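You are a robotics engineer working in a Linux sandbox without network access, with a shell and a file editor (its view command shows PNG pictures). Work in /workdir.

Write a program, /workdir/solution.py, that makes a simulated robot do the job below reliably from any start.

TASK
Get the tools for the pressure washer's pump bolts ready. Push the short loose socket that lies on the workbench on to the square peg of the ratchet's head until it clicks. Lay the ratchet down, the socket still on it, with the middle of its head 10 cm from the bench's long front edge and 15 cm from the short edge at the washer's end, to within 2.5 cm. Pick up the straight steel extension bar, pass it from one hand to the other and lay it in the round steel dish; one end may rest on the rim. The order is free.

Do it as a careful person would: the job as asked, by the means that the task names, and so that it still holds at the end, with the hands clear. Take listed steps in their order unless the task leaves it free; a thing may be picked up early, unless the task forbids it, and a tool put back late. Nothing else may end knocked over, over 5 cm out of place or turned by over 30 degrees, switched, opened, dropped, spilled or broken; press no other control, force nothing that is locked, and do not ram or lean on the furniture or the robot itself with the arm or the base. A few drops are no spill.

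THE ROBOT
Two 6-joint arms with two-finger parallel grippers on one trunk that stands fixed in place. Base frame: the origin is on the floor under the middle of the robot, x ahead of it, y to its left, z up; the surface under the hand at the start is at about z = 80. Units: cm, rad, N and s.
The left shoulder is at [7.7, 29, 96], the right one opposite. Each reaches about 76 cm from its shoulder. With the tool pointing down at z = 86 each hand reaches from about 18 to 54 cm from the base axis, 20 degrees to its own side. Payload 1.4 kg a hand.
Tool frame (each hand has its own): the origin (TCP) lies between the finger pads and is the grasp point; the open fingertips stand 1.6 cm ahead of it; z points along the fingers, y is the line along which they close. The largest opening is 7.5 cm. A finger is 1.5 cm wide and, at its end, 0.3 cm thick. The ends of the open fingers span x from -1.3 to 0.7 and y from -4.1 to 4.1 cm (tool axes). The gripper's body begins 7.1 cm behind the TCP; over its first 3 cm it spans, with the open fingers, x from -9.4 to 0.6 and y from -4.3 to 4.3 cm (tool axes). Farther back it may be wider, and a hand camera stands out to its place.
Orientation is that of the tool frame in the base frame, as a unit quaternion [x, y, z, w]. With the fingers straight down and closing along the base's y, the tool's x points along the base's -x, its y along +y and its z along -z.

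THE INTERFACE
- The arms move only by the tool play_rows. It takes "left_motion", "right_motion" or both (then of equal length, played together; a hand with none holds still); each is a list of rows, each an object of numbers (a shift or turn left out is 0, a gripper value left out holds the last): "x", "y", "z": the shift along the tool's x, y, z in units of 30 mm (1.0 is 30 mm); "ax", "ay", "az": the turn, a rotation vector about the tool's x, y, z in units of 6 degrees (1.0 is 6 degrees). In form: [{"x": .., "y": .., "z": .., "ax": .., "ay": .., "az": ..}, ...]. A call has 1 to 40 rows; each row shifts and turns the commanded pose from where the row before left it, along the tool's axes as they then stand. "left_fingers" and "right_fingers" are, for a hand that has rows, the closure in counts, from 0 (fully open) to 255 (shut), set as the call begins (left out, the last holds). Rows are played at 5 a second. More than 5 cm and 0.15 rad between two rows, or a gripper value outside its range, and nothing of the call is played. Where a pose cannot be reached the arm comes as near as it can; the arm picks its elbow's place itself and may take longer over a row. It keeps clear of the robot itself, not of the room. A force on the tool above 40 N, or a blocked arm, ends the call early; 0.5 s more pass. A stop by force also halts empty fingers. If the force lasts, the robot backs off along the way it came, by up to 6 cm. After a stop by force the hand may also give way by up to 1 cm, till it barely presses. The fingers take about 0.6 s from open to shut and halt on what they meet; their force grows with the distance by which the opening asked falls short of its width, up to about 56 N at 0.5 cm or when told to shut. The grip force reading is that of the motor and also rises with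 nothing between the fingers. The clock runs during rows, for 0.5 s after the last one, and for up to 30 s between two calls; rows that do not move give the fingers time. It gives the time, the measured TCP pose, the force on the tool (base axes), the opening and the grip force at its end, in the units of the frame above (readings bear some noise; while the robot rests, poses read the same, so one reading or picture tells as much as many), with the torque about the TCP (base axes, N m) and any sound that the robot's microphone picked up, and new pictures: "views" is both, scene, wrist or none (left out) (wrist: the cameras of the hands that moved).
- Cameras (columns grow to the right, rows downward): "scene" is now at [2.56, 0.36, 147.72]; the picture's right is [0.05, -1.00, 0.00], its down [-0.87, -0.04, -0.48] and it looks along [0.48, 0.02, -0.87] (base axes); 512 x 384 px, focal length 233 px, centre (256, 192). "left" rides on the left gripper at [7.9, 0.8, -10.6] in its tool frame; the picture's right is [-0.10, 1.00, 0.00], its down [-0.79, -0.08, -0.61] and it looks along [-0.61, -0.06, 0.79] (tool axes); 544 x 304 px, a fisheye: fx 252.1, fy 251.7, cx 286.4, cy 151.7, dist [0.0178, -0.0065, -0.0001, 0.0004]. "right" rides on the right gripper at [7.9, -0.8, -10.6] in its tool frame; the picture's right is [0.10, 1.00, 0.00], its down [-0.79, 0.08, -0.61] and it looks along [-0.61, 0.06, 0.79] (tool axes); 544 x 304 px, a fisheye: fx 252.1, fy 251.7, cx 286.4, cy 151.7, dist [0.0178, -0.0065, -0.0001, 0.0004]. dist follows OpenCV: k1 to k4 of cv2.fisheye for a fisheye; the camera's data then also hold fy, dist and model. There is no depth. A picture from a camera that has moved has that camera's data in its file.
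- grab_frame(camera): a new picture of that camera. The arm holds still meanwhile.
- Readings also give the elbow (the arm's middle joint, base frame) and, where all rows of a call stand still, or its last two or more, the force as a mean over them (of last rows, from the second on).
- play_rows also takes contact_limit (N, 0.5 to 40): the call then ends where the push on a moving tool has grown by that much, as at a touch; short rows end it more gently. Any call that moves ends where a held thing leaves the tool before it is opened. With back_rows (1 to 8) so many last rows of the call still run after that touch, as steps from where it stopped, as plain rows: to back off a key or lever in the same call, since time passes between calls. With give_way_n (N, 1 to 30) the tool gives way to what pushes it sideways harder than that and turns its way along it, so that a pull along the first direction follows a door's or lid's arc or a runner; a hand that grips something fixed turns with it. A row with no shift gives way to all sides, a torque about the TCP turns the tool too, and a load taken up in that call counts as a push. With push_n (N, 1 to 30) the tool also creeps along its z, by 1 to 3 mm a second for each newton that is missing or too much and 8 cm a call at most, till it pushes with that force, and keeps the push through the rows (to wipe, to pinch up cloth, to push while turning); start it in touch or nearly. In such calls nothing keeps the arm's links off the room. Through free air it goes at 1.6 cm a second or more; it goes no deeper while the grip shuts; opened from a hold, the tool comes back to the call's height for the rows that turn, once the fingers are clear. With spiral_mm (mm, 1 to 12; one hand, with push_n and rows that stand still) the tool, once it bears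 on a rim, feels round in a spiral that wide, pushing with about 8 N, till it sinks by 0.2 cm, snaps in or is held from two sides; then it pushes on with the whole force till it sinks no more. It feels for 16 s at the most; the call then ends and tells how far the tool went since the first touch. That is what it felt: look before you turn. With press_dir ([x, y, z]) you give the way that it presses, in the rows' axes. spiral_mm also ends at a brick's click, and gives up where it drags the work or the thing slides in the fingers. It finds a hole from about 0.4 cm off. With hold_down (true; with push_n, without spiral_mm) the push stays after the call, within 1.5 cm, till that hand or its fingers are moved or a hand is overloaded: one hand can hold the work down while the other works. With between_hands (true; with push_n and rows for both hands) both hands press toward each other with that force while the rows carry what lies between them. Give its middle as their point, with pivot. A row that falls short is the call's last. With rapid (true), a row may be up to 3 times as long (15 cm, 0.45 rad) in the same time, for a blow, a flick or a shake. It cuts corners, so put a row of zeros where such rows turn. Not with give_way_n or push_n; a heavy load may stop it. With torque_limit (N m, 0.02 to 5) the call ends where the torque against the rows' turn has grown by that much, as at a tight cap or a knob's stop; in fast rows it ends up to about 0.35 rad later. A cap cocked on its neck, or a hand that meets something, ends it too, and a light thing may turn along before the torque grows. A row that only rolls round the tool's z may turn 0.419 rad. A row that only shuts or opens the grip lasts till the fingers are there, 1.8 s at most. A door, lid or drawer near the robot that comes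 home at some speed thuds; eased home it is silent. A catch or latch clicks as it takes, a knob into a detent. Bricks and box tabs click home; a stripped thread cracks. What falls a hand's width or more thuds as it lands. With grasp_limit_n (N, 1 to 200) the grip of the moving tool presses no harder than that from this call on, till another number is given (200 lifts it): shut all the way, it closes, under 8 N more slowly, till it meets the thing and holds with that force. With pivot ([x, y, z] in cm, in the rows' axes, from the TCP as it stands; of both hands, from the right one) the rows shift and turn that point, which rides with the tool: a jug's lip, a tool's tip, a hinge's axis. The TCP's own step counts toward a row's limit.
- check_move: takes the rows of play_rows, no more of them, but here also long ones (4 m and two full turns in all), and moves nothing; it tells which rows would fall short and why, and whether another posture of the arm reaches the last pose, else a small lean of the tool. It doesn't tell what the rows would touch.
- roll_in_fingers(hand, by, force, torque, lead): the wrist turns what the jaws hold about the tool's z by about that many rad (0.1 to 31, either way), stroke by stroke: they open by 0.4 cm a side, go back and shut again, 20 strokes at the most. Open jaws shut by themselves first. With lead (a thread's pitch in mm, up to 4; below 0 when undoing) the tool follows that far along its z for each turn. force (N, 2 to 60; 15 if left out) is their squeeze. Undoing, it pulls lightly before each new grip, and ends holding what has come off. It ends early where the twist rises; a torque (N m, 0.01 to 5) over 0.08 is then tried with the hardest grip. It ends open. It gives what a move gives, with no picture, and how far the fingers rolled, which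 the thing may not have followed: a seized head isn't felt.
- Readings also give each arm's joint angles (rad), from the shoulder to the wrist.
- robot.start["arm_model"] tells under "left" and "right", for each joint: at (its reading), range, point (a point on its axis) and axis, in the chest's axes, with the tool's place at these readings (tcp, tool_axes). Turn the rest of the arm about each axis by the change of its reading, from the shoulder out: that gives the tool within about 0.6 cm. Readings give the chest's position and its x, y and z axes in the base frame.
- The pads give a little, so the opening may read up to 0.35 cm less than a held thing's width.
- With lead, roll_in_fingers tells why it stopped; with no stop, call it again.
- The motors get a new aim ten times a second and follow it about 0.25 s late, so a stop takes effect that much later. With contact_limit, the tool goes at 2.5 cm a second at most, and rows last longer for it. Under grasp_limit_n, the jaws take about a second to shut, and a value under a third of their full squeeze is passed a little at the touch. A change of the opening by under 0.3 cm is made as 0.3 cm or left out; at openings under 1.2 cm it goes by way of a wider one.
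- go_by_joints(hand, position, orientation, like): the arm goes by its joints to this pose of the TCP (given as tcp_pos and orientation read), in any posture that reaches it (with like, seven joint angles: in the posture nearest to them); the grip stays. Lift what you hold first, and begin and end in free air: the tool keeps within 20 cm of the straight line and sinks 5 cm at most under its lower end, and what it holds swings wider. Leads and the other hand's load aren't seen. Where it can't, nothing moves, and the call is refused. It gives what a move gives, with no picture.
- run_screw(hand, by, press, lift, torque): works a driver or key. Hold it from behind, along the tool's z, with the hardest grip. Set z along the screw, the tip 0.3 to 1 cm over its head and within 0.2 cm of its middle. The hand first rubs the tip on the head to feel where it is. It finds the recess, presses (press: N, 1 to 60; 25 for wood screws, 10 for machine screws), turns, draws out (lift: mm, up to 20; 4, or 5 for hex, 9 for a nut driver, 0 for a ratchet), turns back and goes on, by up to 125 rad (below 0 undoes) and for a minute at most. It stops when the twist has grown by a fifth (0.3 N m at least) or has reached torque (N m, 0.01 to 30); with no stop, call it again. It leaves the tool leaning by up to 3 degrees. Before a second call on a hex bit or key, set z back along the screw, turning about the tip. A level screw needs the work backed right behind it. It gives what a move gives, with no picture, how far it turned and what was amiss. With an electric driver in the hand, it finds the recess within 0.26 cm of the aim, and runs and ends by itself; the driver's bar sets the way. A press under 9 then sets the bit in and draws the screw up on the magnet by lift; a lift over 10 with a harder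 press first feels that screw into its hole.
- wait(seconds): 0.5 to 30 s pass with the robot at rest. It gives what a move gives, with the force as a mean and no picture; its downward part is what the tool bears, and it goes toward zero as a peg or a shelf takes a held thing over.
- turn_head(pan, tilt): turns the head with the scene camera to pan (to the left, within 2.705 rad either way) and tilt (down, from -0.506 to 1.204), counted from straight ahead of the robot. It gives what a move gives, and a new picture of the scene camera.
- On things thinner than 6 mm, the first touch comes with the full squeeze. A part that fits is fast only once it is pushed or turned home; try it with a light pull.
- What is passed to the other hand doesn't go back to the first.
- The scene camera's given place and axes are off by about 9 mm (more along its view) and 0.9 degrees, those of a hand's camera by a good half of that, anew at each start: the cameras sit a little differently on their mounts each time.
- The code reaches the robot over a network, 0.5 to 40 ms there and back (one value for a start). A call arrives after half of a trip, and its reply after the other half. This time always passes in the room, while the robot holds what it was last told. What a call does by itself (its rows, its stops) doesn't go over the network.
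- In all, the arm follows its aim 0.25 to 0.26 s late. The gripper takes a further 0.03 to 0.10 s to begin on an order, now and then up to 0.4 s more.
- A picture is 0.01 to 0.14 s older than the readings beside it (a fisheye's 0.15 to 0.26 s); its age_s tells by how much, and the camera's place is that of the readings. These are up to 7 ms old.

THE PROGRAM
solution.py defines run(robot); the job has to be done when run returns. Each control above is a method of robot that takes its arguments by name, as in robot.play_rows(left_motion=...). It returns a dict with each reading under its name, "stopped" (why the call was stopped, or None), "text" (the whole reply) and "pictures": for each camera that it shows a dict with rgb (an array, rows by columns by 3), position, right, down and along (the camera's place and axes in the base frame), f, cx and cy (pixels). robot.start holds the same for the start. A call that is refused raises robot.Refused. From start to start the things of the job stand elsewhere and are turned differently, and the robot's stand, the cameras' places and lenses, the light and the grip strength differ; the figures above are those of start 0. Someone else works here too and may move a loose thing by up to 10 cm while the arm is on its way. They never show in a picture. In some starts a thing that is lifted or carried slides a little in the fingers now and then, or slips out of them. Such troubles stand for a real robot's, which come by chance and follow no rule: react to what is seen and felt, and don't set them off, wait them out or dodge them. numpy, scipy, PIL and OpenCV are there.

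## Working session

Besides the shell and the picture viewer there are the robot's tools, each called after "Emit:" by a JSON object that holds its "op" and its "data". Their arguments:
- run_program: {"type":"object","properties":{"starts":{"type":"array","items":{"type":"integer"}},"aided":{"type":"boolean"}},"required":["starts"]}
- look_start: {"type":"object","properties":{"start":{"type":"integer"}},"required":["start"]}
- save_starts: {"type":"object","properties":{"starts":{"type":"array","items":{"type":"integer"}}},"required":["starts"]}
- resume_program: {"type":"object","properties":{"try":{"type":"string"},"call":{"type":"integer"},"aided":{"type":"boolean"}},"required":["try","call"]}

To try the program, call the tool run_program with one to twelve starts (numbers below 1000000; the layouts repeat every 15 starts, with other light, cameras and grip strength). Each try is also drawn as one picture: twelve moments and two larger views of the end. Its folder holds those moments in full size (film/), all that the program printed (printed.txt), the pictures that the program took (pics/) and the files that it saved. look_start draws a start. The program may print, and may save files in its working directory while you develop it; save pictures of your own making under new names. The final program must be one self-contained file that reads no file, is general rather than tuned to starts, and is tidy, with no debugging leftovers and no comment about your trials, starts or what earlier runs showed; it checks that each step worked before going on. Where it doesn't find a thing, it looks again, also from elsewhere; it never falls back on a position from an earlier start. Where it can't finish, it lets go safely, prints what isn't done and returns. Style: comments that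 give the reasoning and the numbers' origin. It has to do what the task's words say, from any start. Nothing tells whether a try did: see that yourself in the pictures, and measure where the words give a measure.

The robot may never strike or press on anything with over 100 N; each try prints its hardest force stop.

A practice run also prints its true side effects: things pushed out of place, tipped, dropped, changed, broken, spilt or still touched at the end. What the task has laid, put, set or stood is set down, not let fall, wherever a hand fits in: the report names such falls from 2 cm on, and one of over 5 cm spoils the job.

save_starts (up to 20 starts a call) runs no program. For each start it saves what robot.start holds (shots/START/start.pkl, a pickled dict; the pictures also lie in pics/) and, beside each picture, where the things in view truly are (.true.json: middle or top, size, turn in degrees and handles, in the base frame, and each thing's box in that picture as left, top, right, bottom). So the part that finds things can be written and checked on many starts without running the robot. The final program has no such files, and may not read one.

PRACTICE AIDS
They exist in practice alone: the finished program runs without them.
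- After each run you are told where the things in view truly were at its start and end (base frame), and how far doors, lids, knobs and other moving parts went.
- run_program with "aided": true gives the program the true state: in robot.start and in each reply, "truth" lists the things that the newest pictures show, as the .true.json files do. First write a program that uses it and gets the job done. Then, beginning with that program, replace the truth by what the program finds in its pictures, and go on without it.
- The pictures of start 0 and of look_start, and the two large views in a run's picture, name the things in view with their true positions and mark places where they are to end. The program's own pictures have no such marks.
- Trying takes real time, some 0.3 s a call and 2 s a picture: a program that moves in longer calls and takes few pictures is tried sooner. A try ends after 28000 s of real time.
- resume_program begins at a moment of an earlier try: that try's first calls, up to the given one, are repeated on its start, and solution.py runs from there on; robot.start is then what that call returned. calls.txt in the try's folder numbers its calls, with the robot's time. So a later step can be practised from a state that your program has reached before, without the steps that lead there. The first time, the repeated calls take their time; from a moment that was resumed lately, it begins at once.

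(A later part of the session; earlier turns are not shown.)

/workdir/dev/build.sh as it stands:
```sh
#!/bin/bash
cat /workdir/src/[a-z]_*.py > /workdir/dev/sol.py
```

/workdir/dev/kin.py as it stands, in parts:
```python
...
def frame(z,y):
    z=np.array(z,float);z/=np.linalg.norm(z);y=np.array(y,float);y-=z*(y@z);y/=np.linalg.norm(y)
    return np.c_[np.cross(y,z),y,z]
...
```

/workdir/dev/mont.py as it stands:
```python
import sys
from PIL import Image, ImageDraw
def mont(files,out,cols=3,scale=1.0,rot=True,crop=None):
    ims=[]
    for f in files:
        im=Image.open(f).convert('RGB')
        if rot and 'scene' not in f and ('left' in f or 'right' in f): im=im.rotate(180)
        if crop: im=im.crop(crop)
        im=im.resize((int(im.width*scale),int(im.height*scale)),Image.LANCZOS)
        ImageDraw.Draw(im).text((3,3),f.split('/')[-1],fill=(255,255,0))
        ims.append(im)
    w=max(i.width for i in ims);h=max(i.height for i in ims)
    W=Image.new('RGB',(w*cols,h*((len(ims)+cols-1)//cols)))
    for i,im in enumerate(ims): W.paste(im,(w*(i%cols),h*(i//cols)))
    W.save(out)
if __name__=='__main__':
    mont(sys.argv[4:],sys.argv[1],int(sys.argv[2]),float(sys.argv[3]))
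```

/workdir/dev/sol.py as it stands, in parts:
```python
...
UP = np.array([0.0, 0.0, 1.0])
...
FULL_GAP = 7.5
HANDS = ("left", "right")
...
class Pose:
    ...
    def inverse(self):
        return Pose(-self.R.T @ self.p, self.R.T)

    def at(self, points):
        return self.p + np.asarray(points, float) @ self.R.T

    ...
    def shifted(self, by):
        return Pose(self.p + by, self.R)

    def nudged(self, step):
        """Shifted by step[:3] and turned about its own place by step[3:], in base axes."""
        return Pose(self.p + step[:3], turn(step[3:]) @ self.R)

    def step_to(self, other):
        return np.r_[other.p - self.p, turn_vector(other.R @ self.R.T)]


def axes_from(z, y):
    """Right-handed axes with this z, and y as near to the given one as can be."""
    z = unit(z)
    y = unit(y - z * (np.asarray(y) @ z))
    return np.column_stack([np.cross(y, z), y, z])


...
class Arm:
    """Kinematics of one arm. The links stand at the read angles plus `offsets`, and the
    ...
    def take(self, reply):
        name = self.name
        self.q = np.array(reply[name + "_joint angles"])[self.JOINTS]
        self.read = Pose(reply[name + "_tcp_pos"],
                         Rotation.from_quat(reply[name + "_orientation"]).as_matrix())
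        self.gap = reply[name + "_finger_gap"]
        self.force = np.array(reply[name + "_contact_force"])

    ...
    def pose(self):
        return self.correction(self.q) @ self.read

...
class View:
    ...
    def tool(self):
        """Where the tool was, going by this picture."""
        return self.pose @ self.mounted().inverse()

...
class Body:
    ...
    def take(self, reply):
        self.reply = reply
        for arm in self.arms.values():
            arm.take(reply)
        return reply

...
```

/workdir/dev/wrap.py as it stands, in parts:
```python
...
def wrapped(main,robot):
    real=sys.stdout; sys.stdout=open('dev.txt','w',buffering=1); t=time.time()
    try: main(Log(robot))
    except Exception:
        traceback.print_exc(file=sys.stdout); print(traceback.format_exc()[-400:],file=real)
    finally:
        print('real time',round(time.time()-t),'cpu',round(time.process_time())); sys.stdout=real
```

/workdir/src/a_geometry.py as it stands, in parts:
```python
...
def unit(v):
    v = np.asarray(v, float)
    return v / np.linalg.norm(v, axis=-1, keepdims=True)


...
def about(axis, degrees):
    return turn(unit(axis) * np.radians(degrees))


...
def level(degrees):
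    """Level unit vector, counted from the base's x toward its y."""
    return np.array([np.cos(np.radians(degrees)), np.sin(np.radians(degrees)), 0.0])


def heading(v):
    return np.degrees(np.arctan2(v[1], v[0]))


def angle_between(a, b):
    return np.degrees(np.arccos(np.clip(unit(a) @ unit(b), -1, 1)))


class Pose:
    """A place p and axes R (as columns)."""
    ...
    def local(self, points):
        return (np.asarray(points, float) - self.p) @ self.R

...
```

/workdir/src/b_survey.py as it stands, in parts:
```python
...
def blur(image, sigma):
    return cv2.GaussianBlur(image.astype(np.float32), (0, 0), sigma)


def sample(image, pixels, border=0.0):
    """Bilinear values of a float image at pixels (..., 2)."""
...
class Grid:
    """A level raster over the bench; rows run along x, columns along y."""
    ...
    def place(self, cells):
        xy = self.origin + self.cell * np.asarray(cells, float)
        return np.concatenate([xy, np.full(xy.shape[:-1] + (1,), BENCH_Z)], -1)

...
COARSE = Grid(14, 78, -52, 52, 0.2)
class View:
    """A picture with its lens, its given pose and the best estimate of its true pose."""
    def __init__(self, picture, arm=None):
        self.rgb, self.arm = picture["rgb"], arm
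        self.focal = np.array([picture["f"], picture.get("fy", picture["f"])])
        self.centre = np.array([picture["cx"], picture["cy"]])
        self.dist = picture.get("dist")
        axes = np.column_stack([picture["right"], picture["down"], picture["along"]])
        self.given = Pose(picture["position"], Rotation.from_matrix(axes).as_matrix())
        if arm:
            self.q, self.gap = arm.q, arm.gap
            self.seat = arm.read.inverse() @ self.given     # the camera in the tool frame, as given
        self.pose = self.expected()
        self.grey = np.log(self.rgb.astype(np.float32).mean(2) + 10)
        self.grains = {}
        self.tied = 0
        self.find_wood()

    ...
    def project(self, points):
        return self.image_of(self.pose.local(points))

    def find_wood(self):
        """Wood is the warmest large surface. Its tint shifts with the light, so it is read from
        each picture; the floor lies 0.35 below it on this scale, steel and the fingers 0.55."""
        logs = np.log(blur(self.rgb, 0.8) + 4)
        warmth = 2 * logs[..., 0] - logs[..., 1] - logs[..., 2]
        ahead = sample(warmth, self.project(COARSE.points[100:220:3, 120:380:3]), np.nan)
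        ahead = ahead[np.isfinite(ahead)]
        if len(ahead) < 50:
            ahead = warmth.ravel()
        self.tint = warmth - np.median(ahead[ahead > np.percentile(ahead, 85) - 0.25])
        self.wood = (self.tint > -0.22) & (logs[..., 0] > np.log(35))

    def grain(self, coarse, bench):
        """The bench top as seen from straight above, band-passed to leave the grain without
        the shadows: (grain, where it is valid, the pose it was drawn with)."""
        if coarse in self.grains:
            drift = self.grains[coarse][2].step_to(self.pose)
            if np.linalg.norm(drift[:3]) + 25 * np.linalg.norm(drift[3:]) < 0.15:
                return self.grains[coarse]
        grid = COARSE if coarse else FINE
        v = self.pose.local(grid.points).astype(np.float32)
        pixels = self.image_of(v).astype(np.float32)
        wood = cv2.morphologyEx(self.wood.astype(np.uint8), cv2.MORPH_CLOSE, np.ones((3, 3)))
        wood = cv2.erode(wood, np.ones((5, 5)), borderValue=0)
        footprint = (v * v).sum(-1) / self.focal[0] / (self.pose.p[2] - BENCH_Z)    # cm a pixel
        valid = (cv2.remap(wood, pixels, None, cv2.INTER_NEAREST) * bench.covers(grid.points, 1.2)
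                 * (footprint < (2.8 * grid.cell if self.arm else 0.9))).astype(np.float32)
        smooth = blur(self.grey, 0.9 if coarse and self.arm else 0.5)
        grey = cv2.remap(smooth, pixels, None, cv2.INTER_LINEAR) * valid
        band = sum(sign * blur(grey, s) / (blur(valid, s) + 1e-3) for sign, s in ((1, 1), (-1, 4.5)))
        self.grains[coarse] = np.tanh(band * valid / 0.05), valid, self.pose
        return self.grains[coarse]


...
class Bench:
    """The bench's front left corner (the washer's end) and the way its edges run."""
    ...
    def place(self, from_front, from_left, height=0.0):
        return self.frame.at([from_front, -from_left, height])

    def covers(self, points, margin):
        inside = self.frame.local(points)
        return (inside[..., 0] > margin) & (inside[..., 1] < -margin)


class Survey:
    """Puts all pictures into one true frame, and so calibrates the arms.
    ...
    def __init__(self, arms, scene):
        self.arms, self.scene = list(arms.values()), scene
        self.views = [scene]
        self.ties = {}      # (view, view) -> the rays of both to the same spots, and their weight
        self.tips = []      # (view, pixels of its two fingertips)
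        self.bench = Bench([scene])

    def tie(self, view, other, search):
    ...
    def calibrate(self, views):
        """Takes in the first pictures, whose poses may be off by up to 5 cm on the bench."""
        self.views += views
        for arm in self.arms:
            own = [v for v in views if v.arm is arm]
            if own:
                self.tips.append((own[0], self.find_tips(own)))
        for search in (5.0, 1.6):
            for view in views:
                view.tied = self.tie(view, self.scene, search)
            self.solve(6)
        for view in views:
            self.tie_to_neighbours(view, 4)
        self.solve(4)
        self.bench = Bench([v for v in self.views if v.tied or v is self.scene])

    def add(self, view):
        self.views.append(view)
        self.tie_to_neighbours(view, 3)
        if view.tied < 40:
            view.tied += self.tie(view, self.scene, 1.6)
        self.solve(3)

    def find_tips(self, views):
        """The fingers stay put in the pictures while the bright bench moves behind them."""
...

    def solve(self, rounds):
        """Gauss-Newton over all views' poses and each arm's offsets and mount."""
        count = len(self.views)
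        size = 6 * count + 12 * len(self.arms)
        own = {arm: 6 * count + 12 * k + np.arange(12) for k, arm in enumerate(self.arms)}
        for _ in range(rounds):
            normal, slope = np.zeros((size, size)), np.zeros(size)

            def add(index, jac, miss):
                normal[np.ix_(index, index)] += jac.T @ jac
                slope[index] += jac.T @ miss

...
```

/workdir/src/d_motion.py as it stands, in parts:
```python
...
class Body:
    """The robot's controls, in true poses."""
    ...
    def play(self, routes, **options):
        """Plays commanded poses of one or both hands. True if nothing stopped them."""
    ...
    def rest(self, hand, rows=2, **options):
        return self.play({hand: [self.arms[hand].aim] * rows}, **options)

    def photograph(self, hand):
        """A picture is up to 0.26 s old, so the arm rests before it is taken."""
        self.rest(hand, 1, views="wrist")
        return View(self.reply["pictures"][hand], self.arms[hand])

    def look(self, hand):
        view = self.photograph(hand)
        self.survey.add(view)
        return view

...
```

View /tmp/m0.png

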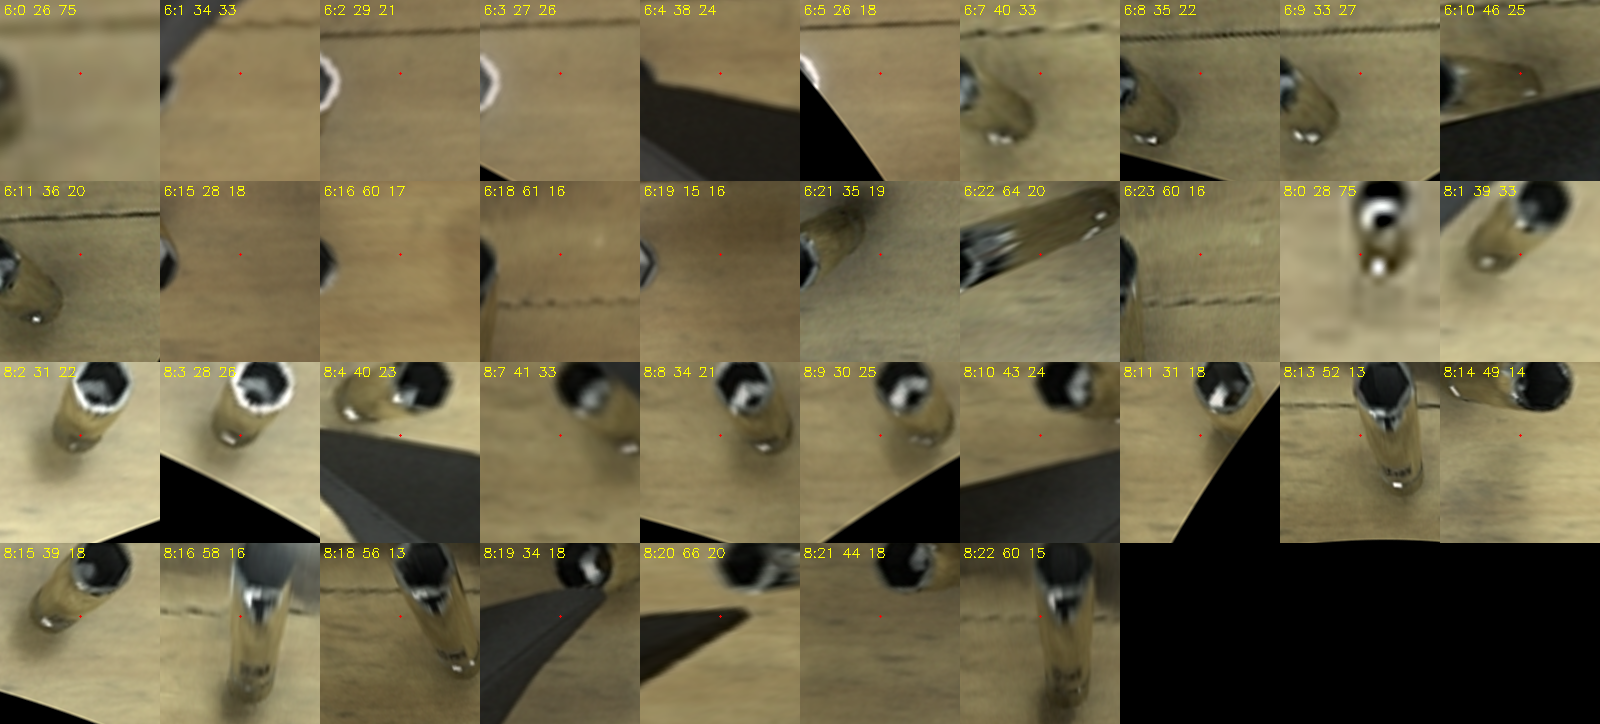

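```bash
cd /workdir; python3 - <<'EOF'
s=open('src/b_survey.py').read()
a=s.index('    def find_wood'); b=s.index('    def grain(')
s=s[:a]+'''    def find_wood(self):
        """Wood is the warmest large surface. Its tint shifts with the light, so it is read from
        each picture; the floor lies 0.35 below it on this scale, steel and the fingers 0.55."""
        logs = np.log(blur(self.rgb, 0.8) + 4)
        warmth = 2 * logs[..., 0] - logs[..., 1] - logs[..., 2]
        ahead = sample(warmth, self.project(COARSE.points[100:220:3, 120:380:3]), np.nan)
        ahead = ahead[np.isfinite(ahead)]
        if len(ahead) < 50:
            ahead = warmth.ravel()
        self.tint = warmth - np.median(ahead[ahead > np.percentile(ahead, 85) - 0.25])
        self.wood = (self.tint > -0.22) & (logs[..., 0] > np.log(35))
        # The share of each pixel that is not wood, from red less blue, scaled to be zero on any
        # grey (wood has e^0.42 times the red that grey has). It is linear, so edges stay put.
        # Steel that mirrors the bench counts as wood: only its upper faces show.
        ratio = np.median((logs[..., 0] - logs[..., 2])[self.wood]) if self.wood.any() else 0.4
        red = blur(self.rgb[..., 0] - np.exp(ratio - 0.42) * self.rgb[..., 2], 0.5)
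        around = (blur(red * self.wood, 7) + 0.01 * red.max()) / (blur(self.wood, 7) + 0.02)
        self.steel = np.clip(1.25 - red / np.maximum(0.6 * around, 5), 0, 1).astype(np.float32)
        self.clear = np.ones_like(self.steel)

'''+s[b:]
s=s.replace('''                self.tips.append((own[0], self.find_tips(own)))
''','''                self.tips.append((own[0], self.find_tips(own)))
                self.clear[arm] = self.find_gripper(own)
        for view in views:
            view.clear = self.clear[view.arm][0]
''')
s=s.replace('''        self.bench = Bench([scene])
''','''        self.clear = {}     # arm -> pixels that its gripper leaves free: when open, when holding
        self.bench = Bench([scene])
''')
s=s.replace('''        self.views.append(view)
        self.tie_to''','''        self.views.append(view)
        view.clear = self.clear[view.arm][int(view.gap < FULL_GAP - 0.2)]
        self.tie_to''')
s=s.replace('''    def solve(self, rounds):''','''    def find_gripper(self, views):
        """What is never wood, from the fingertips' row to the picture's foot, is the gripper."""
        tips = self.tips[-1][1]
        never = ~np.any([v.tint > -0.25 for v in views], axis=0)
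        rows, columns = np.indices(never.shape)
        back = rows - np.interp(columns, *tips[np.argsort(tips[:, 0])].T)
        aside = np.maximum(columns - tips[:, 0].max(), tips[:, 0].min() - columns)
        wedge = (back > -2) & (aside < 6 + back)        # the fingers flare by about 45 degrees
        corners = np.hypot(*(np.stack([columns, rows], -1) - views[0].centre).T).T > 255
        return [1 - cv2.dilate((hidden | corners).astype(np.float32), np.ones((7, 7)))
                for hidden in (wedge & never, wedge)]

    def solve(self, rounds):''')
open('src/b_survey.py','w').write(s)
EOF
dev/build.sh
cat > dev/off.py <<'EOF'
import sys; sys.path.insert(0,'/workdir/dev')
import pickle, json, numpy as np
from PIL import Image
import sol
from sol import *
np.set_printoptions(precision=2,suppress=True,linewidth=200)
def load(d):
    out=[]
    with open('/workdir/runs/'+d+'/log.pkl','rb') as f:
        while True:
            try: out.append(pickle.load(f))
            except EOFError: return out
def resurvey(d,ncal=12,upto=10**6):
    """rebuilds the survey from a log"""
    L=load(d); arms={h:Arm(h,L[0][2]) for h in HANDS}; s=None; views=[]; T={}
    for t in L[0][2].get('truth',[]): T[t['name']]=t
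    for n,k,r in L[1:upto]:
        if 'left_tcp_pos' in r:
            for a in arms.values(): a.take(r)
        for c,p in r.get('pictures',{}).items():
            if c=='scene':
                if s is None:
                    s=Survey(arms,View(p))
                    for t in r.get('truth',[]): T[t['name']]=t
            elif len(views)<ncal:
                views.append(View(p,arms[c]))
                if len(views)==ncal: s.calibrate(views)
            else: s.add(View(p,arms[c]))
    return s,T
def tile(ims,n,out='/tmp/m0.png'):
    ims=[np.dstack([i]*3) if i.ndim==2 else i for i in ims]
    h=max(i.shape[0] for i in ims);w=max(i.shape[1] for i in ims)
    W=np.zeros((h*(-(-len(ims)//n)),w*n,3),np.uint8)
    for k,i in enumerate(ims): W[h*(k//n):h*(k//n)+i.shape[0],w*(k%n):w*(k%n)+i.shape[1]]=i
    Image.fromarray(W).save(out)
def u8(a): return np.clip(a*255,0,255).astype(np.uint8)
EOF
cat > /tmp/t.py <<'EOF'
import sys; sys.path.insert(0,'/workdir/dev')
from off import *
s,T=resurvey('006_start8')
for v in s.views: v.grains={}
pickle.dump((s,T),open('/tmp/s8.pkl','wb'))
def fuse(P,views,img=lambda v:v.steel):
    num=den=0
    for v in views:
        uv=v.project(P); w=sample(v.clear,uv)/((P-v.pose.p)**2).sum(-1)**2*1e5
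        x=sample(img(v).astype(np.float32),uv)
        if x.ndim>w.ndim: w=w[...,None]
        num=num+w*x; den=den+w
    return num/(den+1e-9)
xx,yy=np.meshgrid(np.arange(66,26,-.1),np.arange(30,-48,-.1),indexing='ij')
P=np.stack([xx,yy,0*xx+81.2],-1)
ims=[u8(fuse(P,s.views[:13])),u8(fuse(P,s.views[:1]))]
v=s.views[8]
ims+=[np.hstack([u8(v.steel*.7+.3*(1-v.clear))[::-1,::-1],u8(s.clear[v.arm][1])[::-1,::-1][:,150:386]])]
xx,yy=np.meshgrid(np.arange(49,42.5,-.03),np.arange(16,-7.4,-.03),indexing='ij')
a=fuse(np.stack([xx,yy,0*xx+81.2],-1),[s.views[i] for i in (15,17,19,21)],lambda v:v.rgb).astype(np.uint8)
yy,xx=np.meshgrid(np.arange(-16.5,-22,-.03),np.arange(25.6,49,.03),indexing='ij')
b=fuse(np.stack([xx,yy,0*xx+80.8],-1),s.views[7:13],lambda v:v.rgb).astype(np.uint8)
im=np.vstack([a,b]); im[::33,::33]=(255,0,0)
ims.append(im)
tile(ims,2)
print(s.bench.frame.p)
EOF
python3 /tmp/t.py
```

```text
[32.94 27.41 80.  ]
```

View /tmp/m0.png

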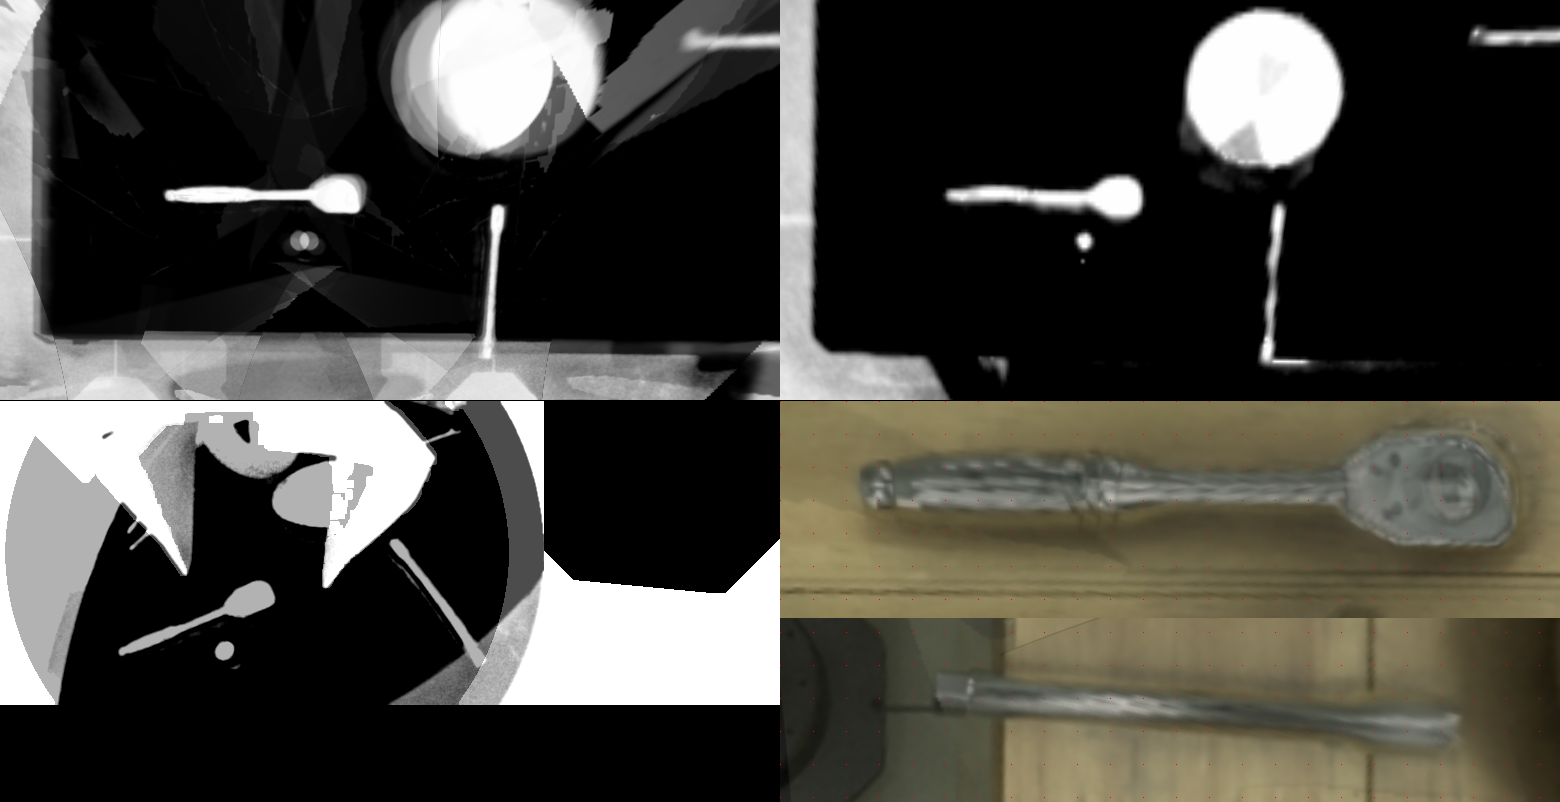

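```bash
cd /workdir; python3 - <<'EOF'
s=open('src/b_survey.py').read()
s=s.replace('''        never = ~np.any([v.tint > -0.25 for v in views], axis=0)
''','''        lit = [v.rgb[..., 0] > 0.55 * np.median(v.rgb[..., 0][v.wood]) for v in views]
        never = ~np.any([v.wood & bright for v, bright in zip(views, lit)], axis=0)
''').replace("What is never wood, from","What is never lit wood, from")
open('src/b_survey.py','w').write(s)
EOF
cat > src/c_things.py <<'EOF'


# ---------------------------------------------------------------- finding things

class Shape:
    """A thing's outline from above: half widths along its x axis (cm), seen at `height`."""

    def __init__(self, name, profile, height, turns=True):
        self.name, self.height, self.turns = name, height, turns
        along, half = np.array(profile, float).T
        outline = np.r_[np.c_[along, half], np.c_[along, -half][::-1]].astype(np.float32)
        self.radius = np.linalg.norm(outline, axis=1).max() + 0.8
        step = 0.05 if self.radius < 3 else 0.1
        spots = np.stack(np.meshgrid(*[np.arange(-self.radius, self.radius, step)] * 2), -1)
        spots = spots.reshape(-1, 2)
        spots = spots[np.abs(spots[:, 1]) < half.max() + 0.7]
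        depth = np.array([cv2.pointPolygonTest(outline, tuple(s), True) for s in spots])
        # Steel is expected in a band inside the outline, and wood in a band outside it.
        inner, outer = (depth > 0) & (depth < 0.9), (depth < 0) & (depth > -0.6)
        self.spots = np.c_[spots, np.zeros(len(spots))][inner | outer]
        self.weights = (inner / inner.sum() - outer / outer.sum())[inner | outer]

    def kernel(self, yaw, cell):
        middle = int(self.radius / cell) + 1
        cells = np.round(self.spots @ about(UP, yaw).T / cell).astype(int) + middle
        kernel = np.zeros((2 * middle + 1, 2 * middle + 1), np.float32)
        np.add.at(kernel, (cells[:, 0], cells[:, 1]), self.weights)
        return kernel


def disc(radius):
    return [(-radius * np.cos(a), radius * np.sin(a)) for a in np.linspace(0, np.pi, 25)]


# Sizes are those of 3/8 inch drive tools, as measured in calibrated pictures. The ratchet's x
# runs from the middle of its neck, which is about its balance point, toward the head; the bar's
# from its middle toward the thick end.
SOCKET_LENGTH = 2.7
NECK_TO_PEG = 7.0
DISH_RADIUS, DISH_HEIGHT = 7.35, 4.2
SOCKET = Shape("socket", disc(0.88), SOCKET_LENGTH, turns=False)
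DISH = Shape("dish", disc(DISH_RADIUS), DISH_HEIGHT, turns=False)
RATCHET = Shape("ratchet", [(-10.9, 0.55), (-8, 0.8), (-3.3, 0.8), (-2.2, 0.5), (3.7, 0.5),
                            (5.2, 1.5), (7.9, 1.5), (8.7, 0.9)], 1.45)
BAR = Shape("extension bar", [(-7.5, 0.5), (4, 0.5), (5.2, 0.7), (7.5, 0.7)], 0.95)


def steel_at(points, views, bench):
    """From +0.5 where the views show steel at these points to -0.5 for wood; 0 where nothing
    is known. Near views count for more."""
    total = weight = seen = 0.0
    for view in views:
        pixels = view.project(points)
        clear = sample(view.clear, pixels)
        share = clear / (((points - view.pose.p) ** 2).sum(-1) / 400) ** 2
        total = total + share * (sample(view.steel, pixels) - 0.5)
        weight, seen = weight + share, np.maximum(seen, clear)
    return (total / (weight + 1e-9) * seen * bench.covers(points, 0.3)).astype(np.float32)


def search(shape, views, bench, near=None, within=np.inf):
    """The best place for a shape on the bench: (pose, score), a perfect match scoring 1."""
    steel = steel_at(COARSE.points + shape.height * UP, views, bench)
    allowed = bench.covers(COARSE.points, 0.0)
    if near is not None:
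        allowed &= np.linalg.norm((COARSE.points - near)[..., :2], axis=-1) < within
    best, pose = -np.inf, None
    for yaw in range(0, 360, 3) if shape.turns else [0]:
        score = cv2.filter2D(steel, -1, shape.kernel(yaw, COARSE.cell), borderType=cv2.BORDER_CONSTANT)
        score[~allowed] = -1
        cell = np.unravel_index(score.argmax(), score.shape)
        if score[cell] > best:
            best, pose = score[cell], Pose(COARSE.place(cell), about(UP, yaw))
    return refine(shape, views, bench, pose)


def climb(score, steps, rounds):
    """Pattern search from zero for the numbers with the highest score."""
    x, steps = np.zeros(len(steps)), np.array(steps, float)
    best = score(x)
    for _ in range(rounds):
        for _ in range(12):
            before = best
            for move in np.diag(steps)[steps > 0]:
                for trial in (x + move, x - move):
                    value = score(trial)
                    if value > best:
                        x, best = trial, value
                        break
            if best == before:
                break
        steps /= 2
    return x, best


def refine(shape, views, bench, pose):
    reach = shape.radius + 2
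    grid = Grid(pose.p[0] - reach, pose.p[0] + reach, pose.p[1] - reach, pose.p[1] + reach, 0.07)
    steel = blur(steel_at(grid.points + shape.height * UP, views, bench), 1.0)

    def moved(x):
        return pose @ Pose([x[0], x[1], 0], about(UP, x[2]))

    x, score = climb(lambda x: sample(steel, grid.pixels(moved(x).at(shape.spots))) @ shape.weights,
                     [0.3, 0.3, 2.0 * shape.turns], 5)
    return moved(x), score


class Head:
    """The ratchet's head in its own axes: from the peg's foot, x away from the handle and z up
    the peg. Its chrome shows any shade, but the two screws are always dark and its edges stay."""

    PEG_HALF, PEG_TOP = 0.46, 1.35
    RING = 0.87
    SCREWS = np.array([[-1.88, 0.61, 0], [-1.88, -0.61, 0]])
    OUTLINE = [(-3.0, 0.6), (-1.8, 1.45), (0.8, 1.45), (1.6, 0.8)]
    OUTLINE_Z = -0.15
    HEIGHT = 1.9            # of the peg's foot above the bench
    ROLL = 23.0             # it rests on its reversing lever and one edge of its back

    def __init__(self):
        half, top = self.PEG_HALF, self.PEG_TOP
        corners = [(half, half), (-half, half), (-half, -half), (half, -half)]
        lines = [((*a, top), (*b, top), 8) for a, b in zip(corners, corners[1:] + corners[:1])]
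        lines += [((*a, 0.25), (*a, top), 6) for a in corners]
        ring = [(*(self.RING * level(a))[:2], 0) for a in range(0, 361, 15)]
        lines += [(a, b, 1) for a, b in zip(ring, ring[1:])]
        rim = [(x, y, self.OUTLINE_Z) for x, y in self.OUTLINE]
        rim += [(x, -y, z) for x, y, z in rim[::-1]]
        lines += [(a, b, 4) for a, b in zip(rim, rim[1:])]
        self.edges = np.concatenate([np.linspace(a, b, 2 * n + 1)[1::2] for a, b, n in lines])
        self.ways = np.concatenate([np.tile(unit(np.subtract(b, a)), (n, 1)) for a, b, n in lines])
        circle = np.array([level(a) for a in range(0, 360, 45)])
        self.dots = self.SCREWS[:, None] + 0.07 * circle
        self.halos = self.SCREWS[:, None] + 0.33 * circle

    def resting(self, ratchet, roll):
        """Where the head is if the ratchet lies on the bench at this pose."""
        return ratchet @ Pose([NECK_TO_PEG, -0.7 * np.sin(np.radians(roll)), self.HEIGHT],
                              about([1, 0, 0], roll))

    def score(self, pose, views, sigma):
        total = 0.0
        for view in views:
            grey = view.soft(sigma)
            pixels = view.project(pose.at(np.r_[self.edges, self.edges + 0.1 * self.ways]))
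            here, way = pixels[:len(self.edges)], unit(pixels[len(self.edges):] - pixels[:len(self.edges)])
            across = (0.7 + 0.5 * sigma) * way[:, ::-1] * [1, -1]
            sides = sample(grey, np.array([here + across, here - across]))
            edges = np.tanh(np.abs(sides[0] - sides[1]) / 0.35) * sample(view.clear, here)
            pixels = view.project(pose.at(np.array([self.halos, self.dots])))
            halos, dots = sample(grey, pixels)
            darkness = np.sort(halos, 1)[:, :5].mean(1) - dots.mean(1)
            screws = np.tanh(darkness / 0.6) * sample(view.clear, pixels[1, :, 0])
            total += edges.mean() + screws.mean()
        return total / len(views)

    def fit(self, pose, views, free):
        """The pose near this one that suits the views; `free` are first steps for shifts along
        the ratchet's x, level y and the vertical (cm) and for roll and yaw (degrees)."""
        along = pose.R[:, 0]
        across = unit(np.cross(UP, along))

        def moved(x):
            return Pose(pose.p + x[0] * along + x[1] * across + x[2] * UP,
                        about(UP, x[4]) @ about(along, x[3]) @ pose.R)

        offsets = np.arange(-0.6, 0.61, 0.1)
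        start = max((np.array([a, b, 0, 0, 0]) for a in offsets for b in offsets),
                    key=lambda x: self.score(moved(x), views, 1.2))
        start += climb(lambda x: self.score(moved(start + x), views, 1.2), free, 2)[0]
        x, score = climb(lambda x: self.score(moved(start + x), views, 0.7), np.array(free) / 2, 4)
        return moved(start + x), score


HEAD = Head()
EOF
python3 - <<'EOF'
s=open('/workdir/src/b_survey.py').read()
s=s.replace('''        self.grains = {}
''','''        self.grains, self.softened = {}, {}
''').replace('''    def find_wood(self):''','''    def soft(self, sigma):
        if sigma not in self.softened:
            self.softened[sigma] = blur(self.grey, sigma)
        return self.softened[sigma]

    def find_wood(self):''')
open('/workdir/src/b_survey.py','w').write(s)
EOF
dev/build.sh
cat > /tmp/t.py <<'EOF'
import sys,time; sys.path.insert(0,'/workdir/dev')
from off import *
ims=[]
for run,ids in (('006_start6',[13,15,20,21,22,16]),('006_start8',[13,14,17,19,20,21])):
    s,T=resurvey(run)
    for v in s.views: v.grains={}
    pickle.dump((s,T),open(f'/tmp/{run}.pkl','wb'))
    for sh,nm in ((SOCKET,'socket'),(DISH,'steel parts dish'),(BAR,'extension bar'),(RATCHET,'ratchet')):
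        for vs in (s.views[:1],s.views[:13]):
            t=time.time();P,sc=search(sh,vs,s.bench); print(nm,len(vs),(P.p-T[nm]['centre'])[:2],round(heading(P.R[:,0]),1),round(sc,2),round(time.time()-t,1),end=' | ')
        print()
    print('bench',s.bench.frame.p-T['socket']['centre']+[8,-27,0],heading(s.bench.frame.R[:,0]))
    H0=HEAD.resting(P,23)
    for vs in [ids]+[[ids[a],ids[b]] for a,b in ((0,1),(2,3),(0,2),(1,4),(3,5),(2,5))]:
        t=time.time();H,sc=HEAD.fit(H0,[s.views[i] for i in vs],[.1,.1,.1,4,2])
        print(vs,P.local(H.p),'roll',round(angle_between(H.R[:,2],UP),1),'yaw',round(heading(P.R.T@H.R[:,0]),1),round(sc,2),round(time.time()-t,1))
        if len(vs)>2: HH=H
    for i in ids:
        v=s.views[i]; u=v.project(HH.at([-.7,0,.4])); o=np.round(u).astype(int)-48
        im=cv2.resize(cv2.getRectSubPix(v.rgb,(96,96),tuple(o+47.5)),None,fx=3,fy=3,interpolation=cv2.INTER_CUBIC)[:,12:-12].copy()
        for q in v.project(HH.at(np.r_[HEAD.edges,HEAD.SCREWS])): x,y=((q-o+.5)*3-.5).round().astype(int); im[y%288,(x-12)%264]=(255,0,0)
        ims.append(im)
tile(ims,6)
EOF
python3 /tmp/t.py
```

```text
socket 1 [  3.36 -17.76] 0.0 0.5 0.1 | socket 13 [-0.58  1.14] 0.0 0.82 0.3 | 
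steel parts dish 1 [0.36 1.64] 0.0 0.47 0.1 | steel parts dish 13 [0.09 1.69] 0.0 0.65 0.4 | 
extension bar 1 [1.31 0.9 ] -1.8 0.49 4.1 | extension bar 13 [0.86 0.93] -1.5 0.65 4.5 | 
ratchet 1 [-0.57  0.62] -85.9 0.49 3.0 | ratchet 13 [-0.65  0.51] -88.1 0.7 3.4 | 
bench [-1.95  1.29 -1.3 ] 2.0
[13, 15, 20, 21, 22, 16] [ 7.07 -0.17  2.03] roll 22.2 yaw 1.0 1.17 0.6
[13, 15] [ 7.06 -0.16  2.04] roll 22.0 yaw 0.8 1.24 0.2
[20, 21] [ 7.02 -0.15  1.97] roll 23.2 yaw -0.3 1.37 0.2
[13, 20] [ 7.06 -0.09  1.96] roll 24.2 yaw 1.3 1.34 0.2
[15, 22] [ 7.08 -0.17  2.  ] roll 22.0 yaw 1.0 1.02 0.2
[21, 16] [ 7.07 -0.2   2.05] roll 21.0 yaw -0.0 1.21 0.2
[20, 16] [ 7.06 -0.23  2.05] roll 22.0 yaw -0.6 1.2 0.2
socket 1 [ 1.08 -0.4 ] 0.0 0.63 0.1 | socket 13 [ 1.09 -0.4 ] 0.0 0.83 0.3 | 
steel parts dish 1 [ 0.84 -0.6 ] 0.0 0.57 0.1 | steel parts dish 13 [ 0.89 -0.56] 0.0 0.69 0.5 | 
extension bar 1 [ 9.8  25.06] -91.8 0.48 4.1 | extension bar 13 [ 9.93 24.96] 90.2 0.62 4.5 | 
ratchet 1 [ 1.15 -1.52] -91.3 0.53 3.0 | ratchet 13 [ 1.21 -1.48] -90.6 0.73 3.5 | 
bench [ 0.94  0.41 -1.3 ] -0.5
[13, 14, 17, 19, 20, 21] [ 7.11 -0.26  2.03] roll 22.2 yaw 0.0 1.13 0.7
[13, 14] [ 7.11 -0.2   2.03] roll 23.2 yaw 1.5 1.09 0.2
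[17, 19] [ 7.09 -0.17  1.93] roll 23.0 yaw 1.7 1.22 0.2
[13, 17] [ 7.1  -0.21  1.99] roll 23.7 yaw 0.5 1.09 0.2
[14, 20] [ 7.12 -0.22  2.04] roll 23.5 yaw 0.9 1.04 0.2
[19, 21] [ 7.09 -0.27  1.98] roll 19.0 yaw -0.5 1.29 0.2
[17, 21] [ 7.1  -0.25  1.98] roll 21.7 yaw 0.1 1.24 0.2
```

View /tmp/m0.png

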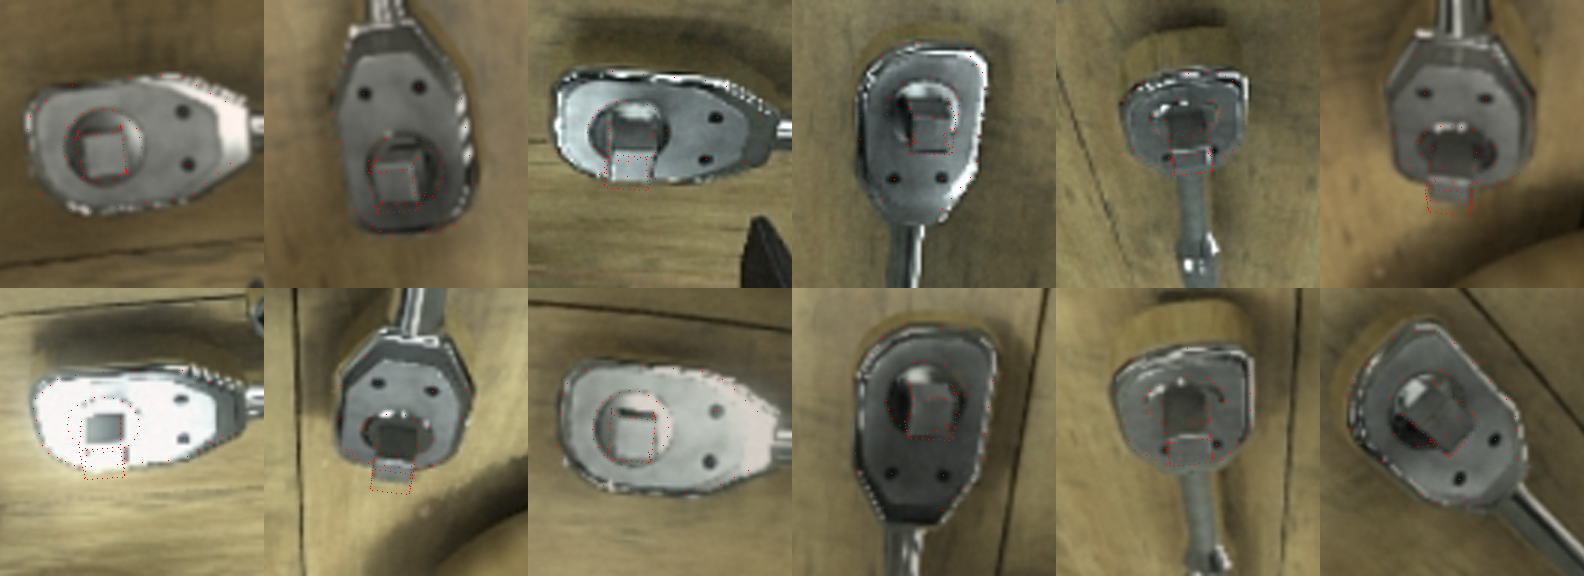

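```bash
cd /workdir; sed -i 's/PEG_HALF, PEG_TOP = 0.46, 1.35/PEG_HALF, PEG_TOP = 0.46, 1.22/; s/HEIGHT = 1.9  /HEIGHT = 2.0  /; s/^NECK_TO_PEG = 7.0/NECK_TO_PEG = 7.08/; s/-0.7 \* np.sin/-0.5 * np.sin/' src/c_things.py
python3 - <<'EOF'
s=open('/workdir/src/d_motion.py').read()
s=s.replace('''    def photograph(''','''    def settle(self, hand, goal, tolerance=0.1, tries=6):
        """Friction leaves the tool millimetres off its command, so the miss is added to it."""
        arm = self.arms[hand]
        for _ in range(tries):
            miss = arm.pose.step_to(goal)
            if np.linalg.norm(miss[:3]) < tolerance and np.linalg.norm(miss[3:]) < 0.015:
                break
            self.play({hand: [arm.aim.nudged(0.8 * miss)]})
        return np.linalg.norm(arm.pose.p - goal.p)

    def fingers(self, hand, gap, rows=3, **options):
        counts = int(round(255 * (1 - gap / FULL_GAP)))
        self.rest(hand, rows, **{hand + "_fingers": counts}, **options)

    def photograph(''')
open('/workdir/src/d_motion.py','w').write(s)
EOF
dev/build.sh
cat >> dev/wrap.py <<'EOF'
def save(name,b,**k):
    r=b.robot; b.robot=None
    for v in b.survey.views: v.softened={}
    pickle.dump((b,k),open(f'/tmp/state_{name}.pkl','wb')); b.robot=r; print('SAVED',name,'at call',r.n)
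def restore(name,robot):
    b,k=pickle.load(open(f'/tmp/state_{name}.pkl','rb')); b.robot=robot; return b,k
def show(b,h,tag=''):
    a=b.arms[h]; T=b.robot.truth
    print(f'#{b.robot.n}',tag,h,a.pose.p,'lag',a.read.p-a.aim.p,'F',a.force,'gap',a.gap,'|',*[(n[:4],T[n]['centre'],T[n]['yaw'],T[n]['tilt']) for n in ('socket','ratchet') if n in T])
EOF
cat > solution.py <<'EOF'
import sys; sys.path.insert(0,'/workdir/dev')
from sol import *
from wrap import *
def main(robot):
    b=Body(robot); b.calibrate(); s=b.survey; h='right'; arm=b.arms[h]
    rat,_=search(RATCHET,s.views,s.bench); sock,_=search(SOCKET,s.views,s.bench); print(rat.p,sock.p)
    H=HEAD.resting(rat,23); vs=[]
    for loc,lean in [((2,0,5),(30,15,15)),((0,0,4),(0,30,0))]:
        R=b.lean(h,*lean); P=Pose(H.p-R@np.array(loc),R); b.move(h,P); vs.append(b.look(h))
    H,sc=HEAD.fit(H,vs,[.1,.1,.1,0,2]); print('head',H.p,sc)
    R=b.lean(h,0,0); G=Pose(sock.p+2.45*UP,R)
    b.move(h,G.shifted(5*UP)); v=b.look(h)
    sock,sc=refine(SOCKET,[v],s.bench,sock); print(sock.p,sc); G=Pose(sock.p+2.45*UP,R)
    b.fingers(h,4.0); b.move(h,G.shifted(0.2*UP),pace=1.0); print(b.settle(h,G)); show(b,h)
    b.fingers(h,0,rows=5,views='wrist'); show(b,h)
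    inhand=arm.pose.inverse()@Pose(sock.p,arm.pose.R); print('inhand',inhand.p)
    b.move(h,G.shifted(5*UP),pace=1.0); b.look(h); show(b,h)
    Ri=axes_from(-H.R[:,2],-H.R[:,0])
    def at(z): return Pose(H.at([0,0,z]),Ri)@inhand.inverse()
    b.move(h,at(4)); b.move(h,at(HEAD.PEG_TOP+0.5),pace=0.7); print(b.settle(h,at(HEAD.PEG_TOP+0.4),0.07)); v=b.look(h); show(b,h)
    print('socket in head',H.local((arm.pose@inhand).p), 'by view',H.local((v.tool@inhand).p))
    save('a',b,H=H,inhand=inhand)
    b.rest(h,5,push_n=20,spiral_mm=4,views='both'); show(b,h); print('socket in head',H.local((arm.pose@inhand).p))
    b.arms[h].aim=arm.read
    b.fingers(h,4.0,views='wrist'); b.move(h,at(5),pace=1); b.look(h); show(b,h)
def run(robot): wrapped(main,robot)
EOF
```

```text
(no output)
```

Emit:
{"op": "run_program", "data": {"starts": [8], "aided": true}}

```text
start 8: the program ran to its end; ended at 104 s after 53 calls; force stops 0; side effects: none; picture: runs/007_start8/film.png
truly, at the start (base frame, cm): ratchet middle [45.1, 4.1, 81.6], turned -90.0 degrees; workbench top [73.2, -47.4, 80.0], turned -90.0 degrees; extension bar middle [36.8, -18.8, 80.7], turned -91.0 degrees; steel parts dish middle [54.0, -17.0, 82.1], turned -90.0 degrees; socket middle [40.0, 0.0, 81.3], turned -90.0 degrees; pump bolt middle [69.5, 13.8, 80.6], turned -138.0 degrees; right washer wheel middle [73.5, -16.4, 95.3], turned to 0.0 degrees (shut 0.0, open 360.0)
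truly, at the end (base frame, cm): ratchet middle [42.6, 2.7, 81.6], turned -45.0 degrees; workbench top [73.2, -47.4, 80.0], turned -90.0 degrees; extension bar middle [36.8, -18.8, 80.7], turned -91.0 degrees; steel parts dish middle [54.0, -17.0, 82.1], turned -90.0 degrees; socket middle [39.8, -3.6, 81.3], turned -119.0 degrees; pump bolt middle [69.5, 13.8, 80.6], turned -138.0 degrees; right washer wheel middle [73.5, -16.4, 95.3], turned to 0.0 degrees (shut 0.0, open 360.0); pump bolt middle [78.2, 16.8, 80.6], turned 30.0 degrees; old pump inlet nut middle [86.6, 0.3, 87.6], turned to -0.0 degrees (shut 0.0, open 360.0)
truly, parts that move: right washer wheel turns from 0 (shut) to 360 (open) degrees: 0 at the start, 0 to 0 on the way, 0 at the end; old pump inlet nut turns from 0 (shut) to 360 (open) degrees: -0 at the start, -0 to -0 on the way, -0 at the end; right engine lug slides from 0 (shut) to 0 (open) mm: 0 at the start, 0 to 0 on the way, 0 at the end
```

```bash
cd /workdir; R=$(ls -d runs/* | tail -1); cat $R/dev.txt; python3 dev/mont.py /tmp/m0.png 3 1.0 $(ls $R/pics/*right.png | tail -6)
```

```text
[46.38  2.78 80.  ] [41.16 -0.22 80.  ]
head [46.07 -4.28 81.99] 1.3586755
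[41.12 -0.27 80.  ] 0.7834629300870785
0.10908862424595986
#42  right [41.22 -0.23 82.48] lag [-0.09 -0.01 -0.33] F [-4.2 -3.4 -1.2] gap 4.0 | ('sock', [40.0, 0.0, 81.3], -90.0, 0) ('ratc', [45.1, 4.1, 81.6], -90.0, 23)
#43  right [41.21 -0.2  82.5 ] lag [-0.1   0.02 -0.31] F [-0.8 -1.2 -0.2] gap 1.86 | ('sock', [40.0, 0.1, 81.4], -90.0, 1) ('ratc', [45.1, 4.1, 81.6], -90.0, 23)
inhand [ 0.08 -0.08  2.5 ]
#45  right [40.91 -0.43 86.5 ] lag [-0.22 -0.14 -0.9 ] F [ 0.1 -1.1 -2.4] gap 1.86 | ('sock', [39.7, -0.1, 85.3], -90.0, 1) ('ratc', [45.1, 4.1, 81.6], -90.0, 23)
0.06601858234894319
#49  right [44.53 -4.17 85.87] lag [-0.03  0.11  0.47] F [-1.   0.3  1. ] gap 1.86 | ('sock', [43.6, -3.7, 84.9], -91.0, 23) ('ratc', [45.1, 4.1, 81.6], -90.0, 23)
socket in head [0.   0.02 1.67] by view [-0.1  -0.05  1.72]
SAVED a at call 49
   [#50 play_rows] the right tool went since the first touch: [3.74, 1.13, -0.25] | stopped in row 5 (right hand): it sank and bears again, or is held from two sides; the commanded pose is now the measured one
#50  right [48.71 -3.16 85.07] lag [0. 0. 0.] F [-0.7  0.4  3.6] gap 1.86 | ('sock', [47.9, -2.6, 84.1], -90.0, 29) ('ratc', [43.3, 3.3, 82.0], -46.0, 4)
socket in head [-1.24  3.77 -0.68]
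#53  right [43.19 -4.12 88.21] lag [-0.02  0.01 -0.71] F [ 3.   3.5 -0.9] gap 3.96 | ('sock', [39.8, -3.6, 81.3], -119.0, 0) ('ratc', [42.6, 2.7, 81.6], -45.0, 23)
real time 165 cpu 22
```

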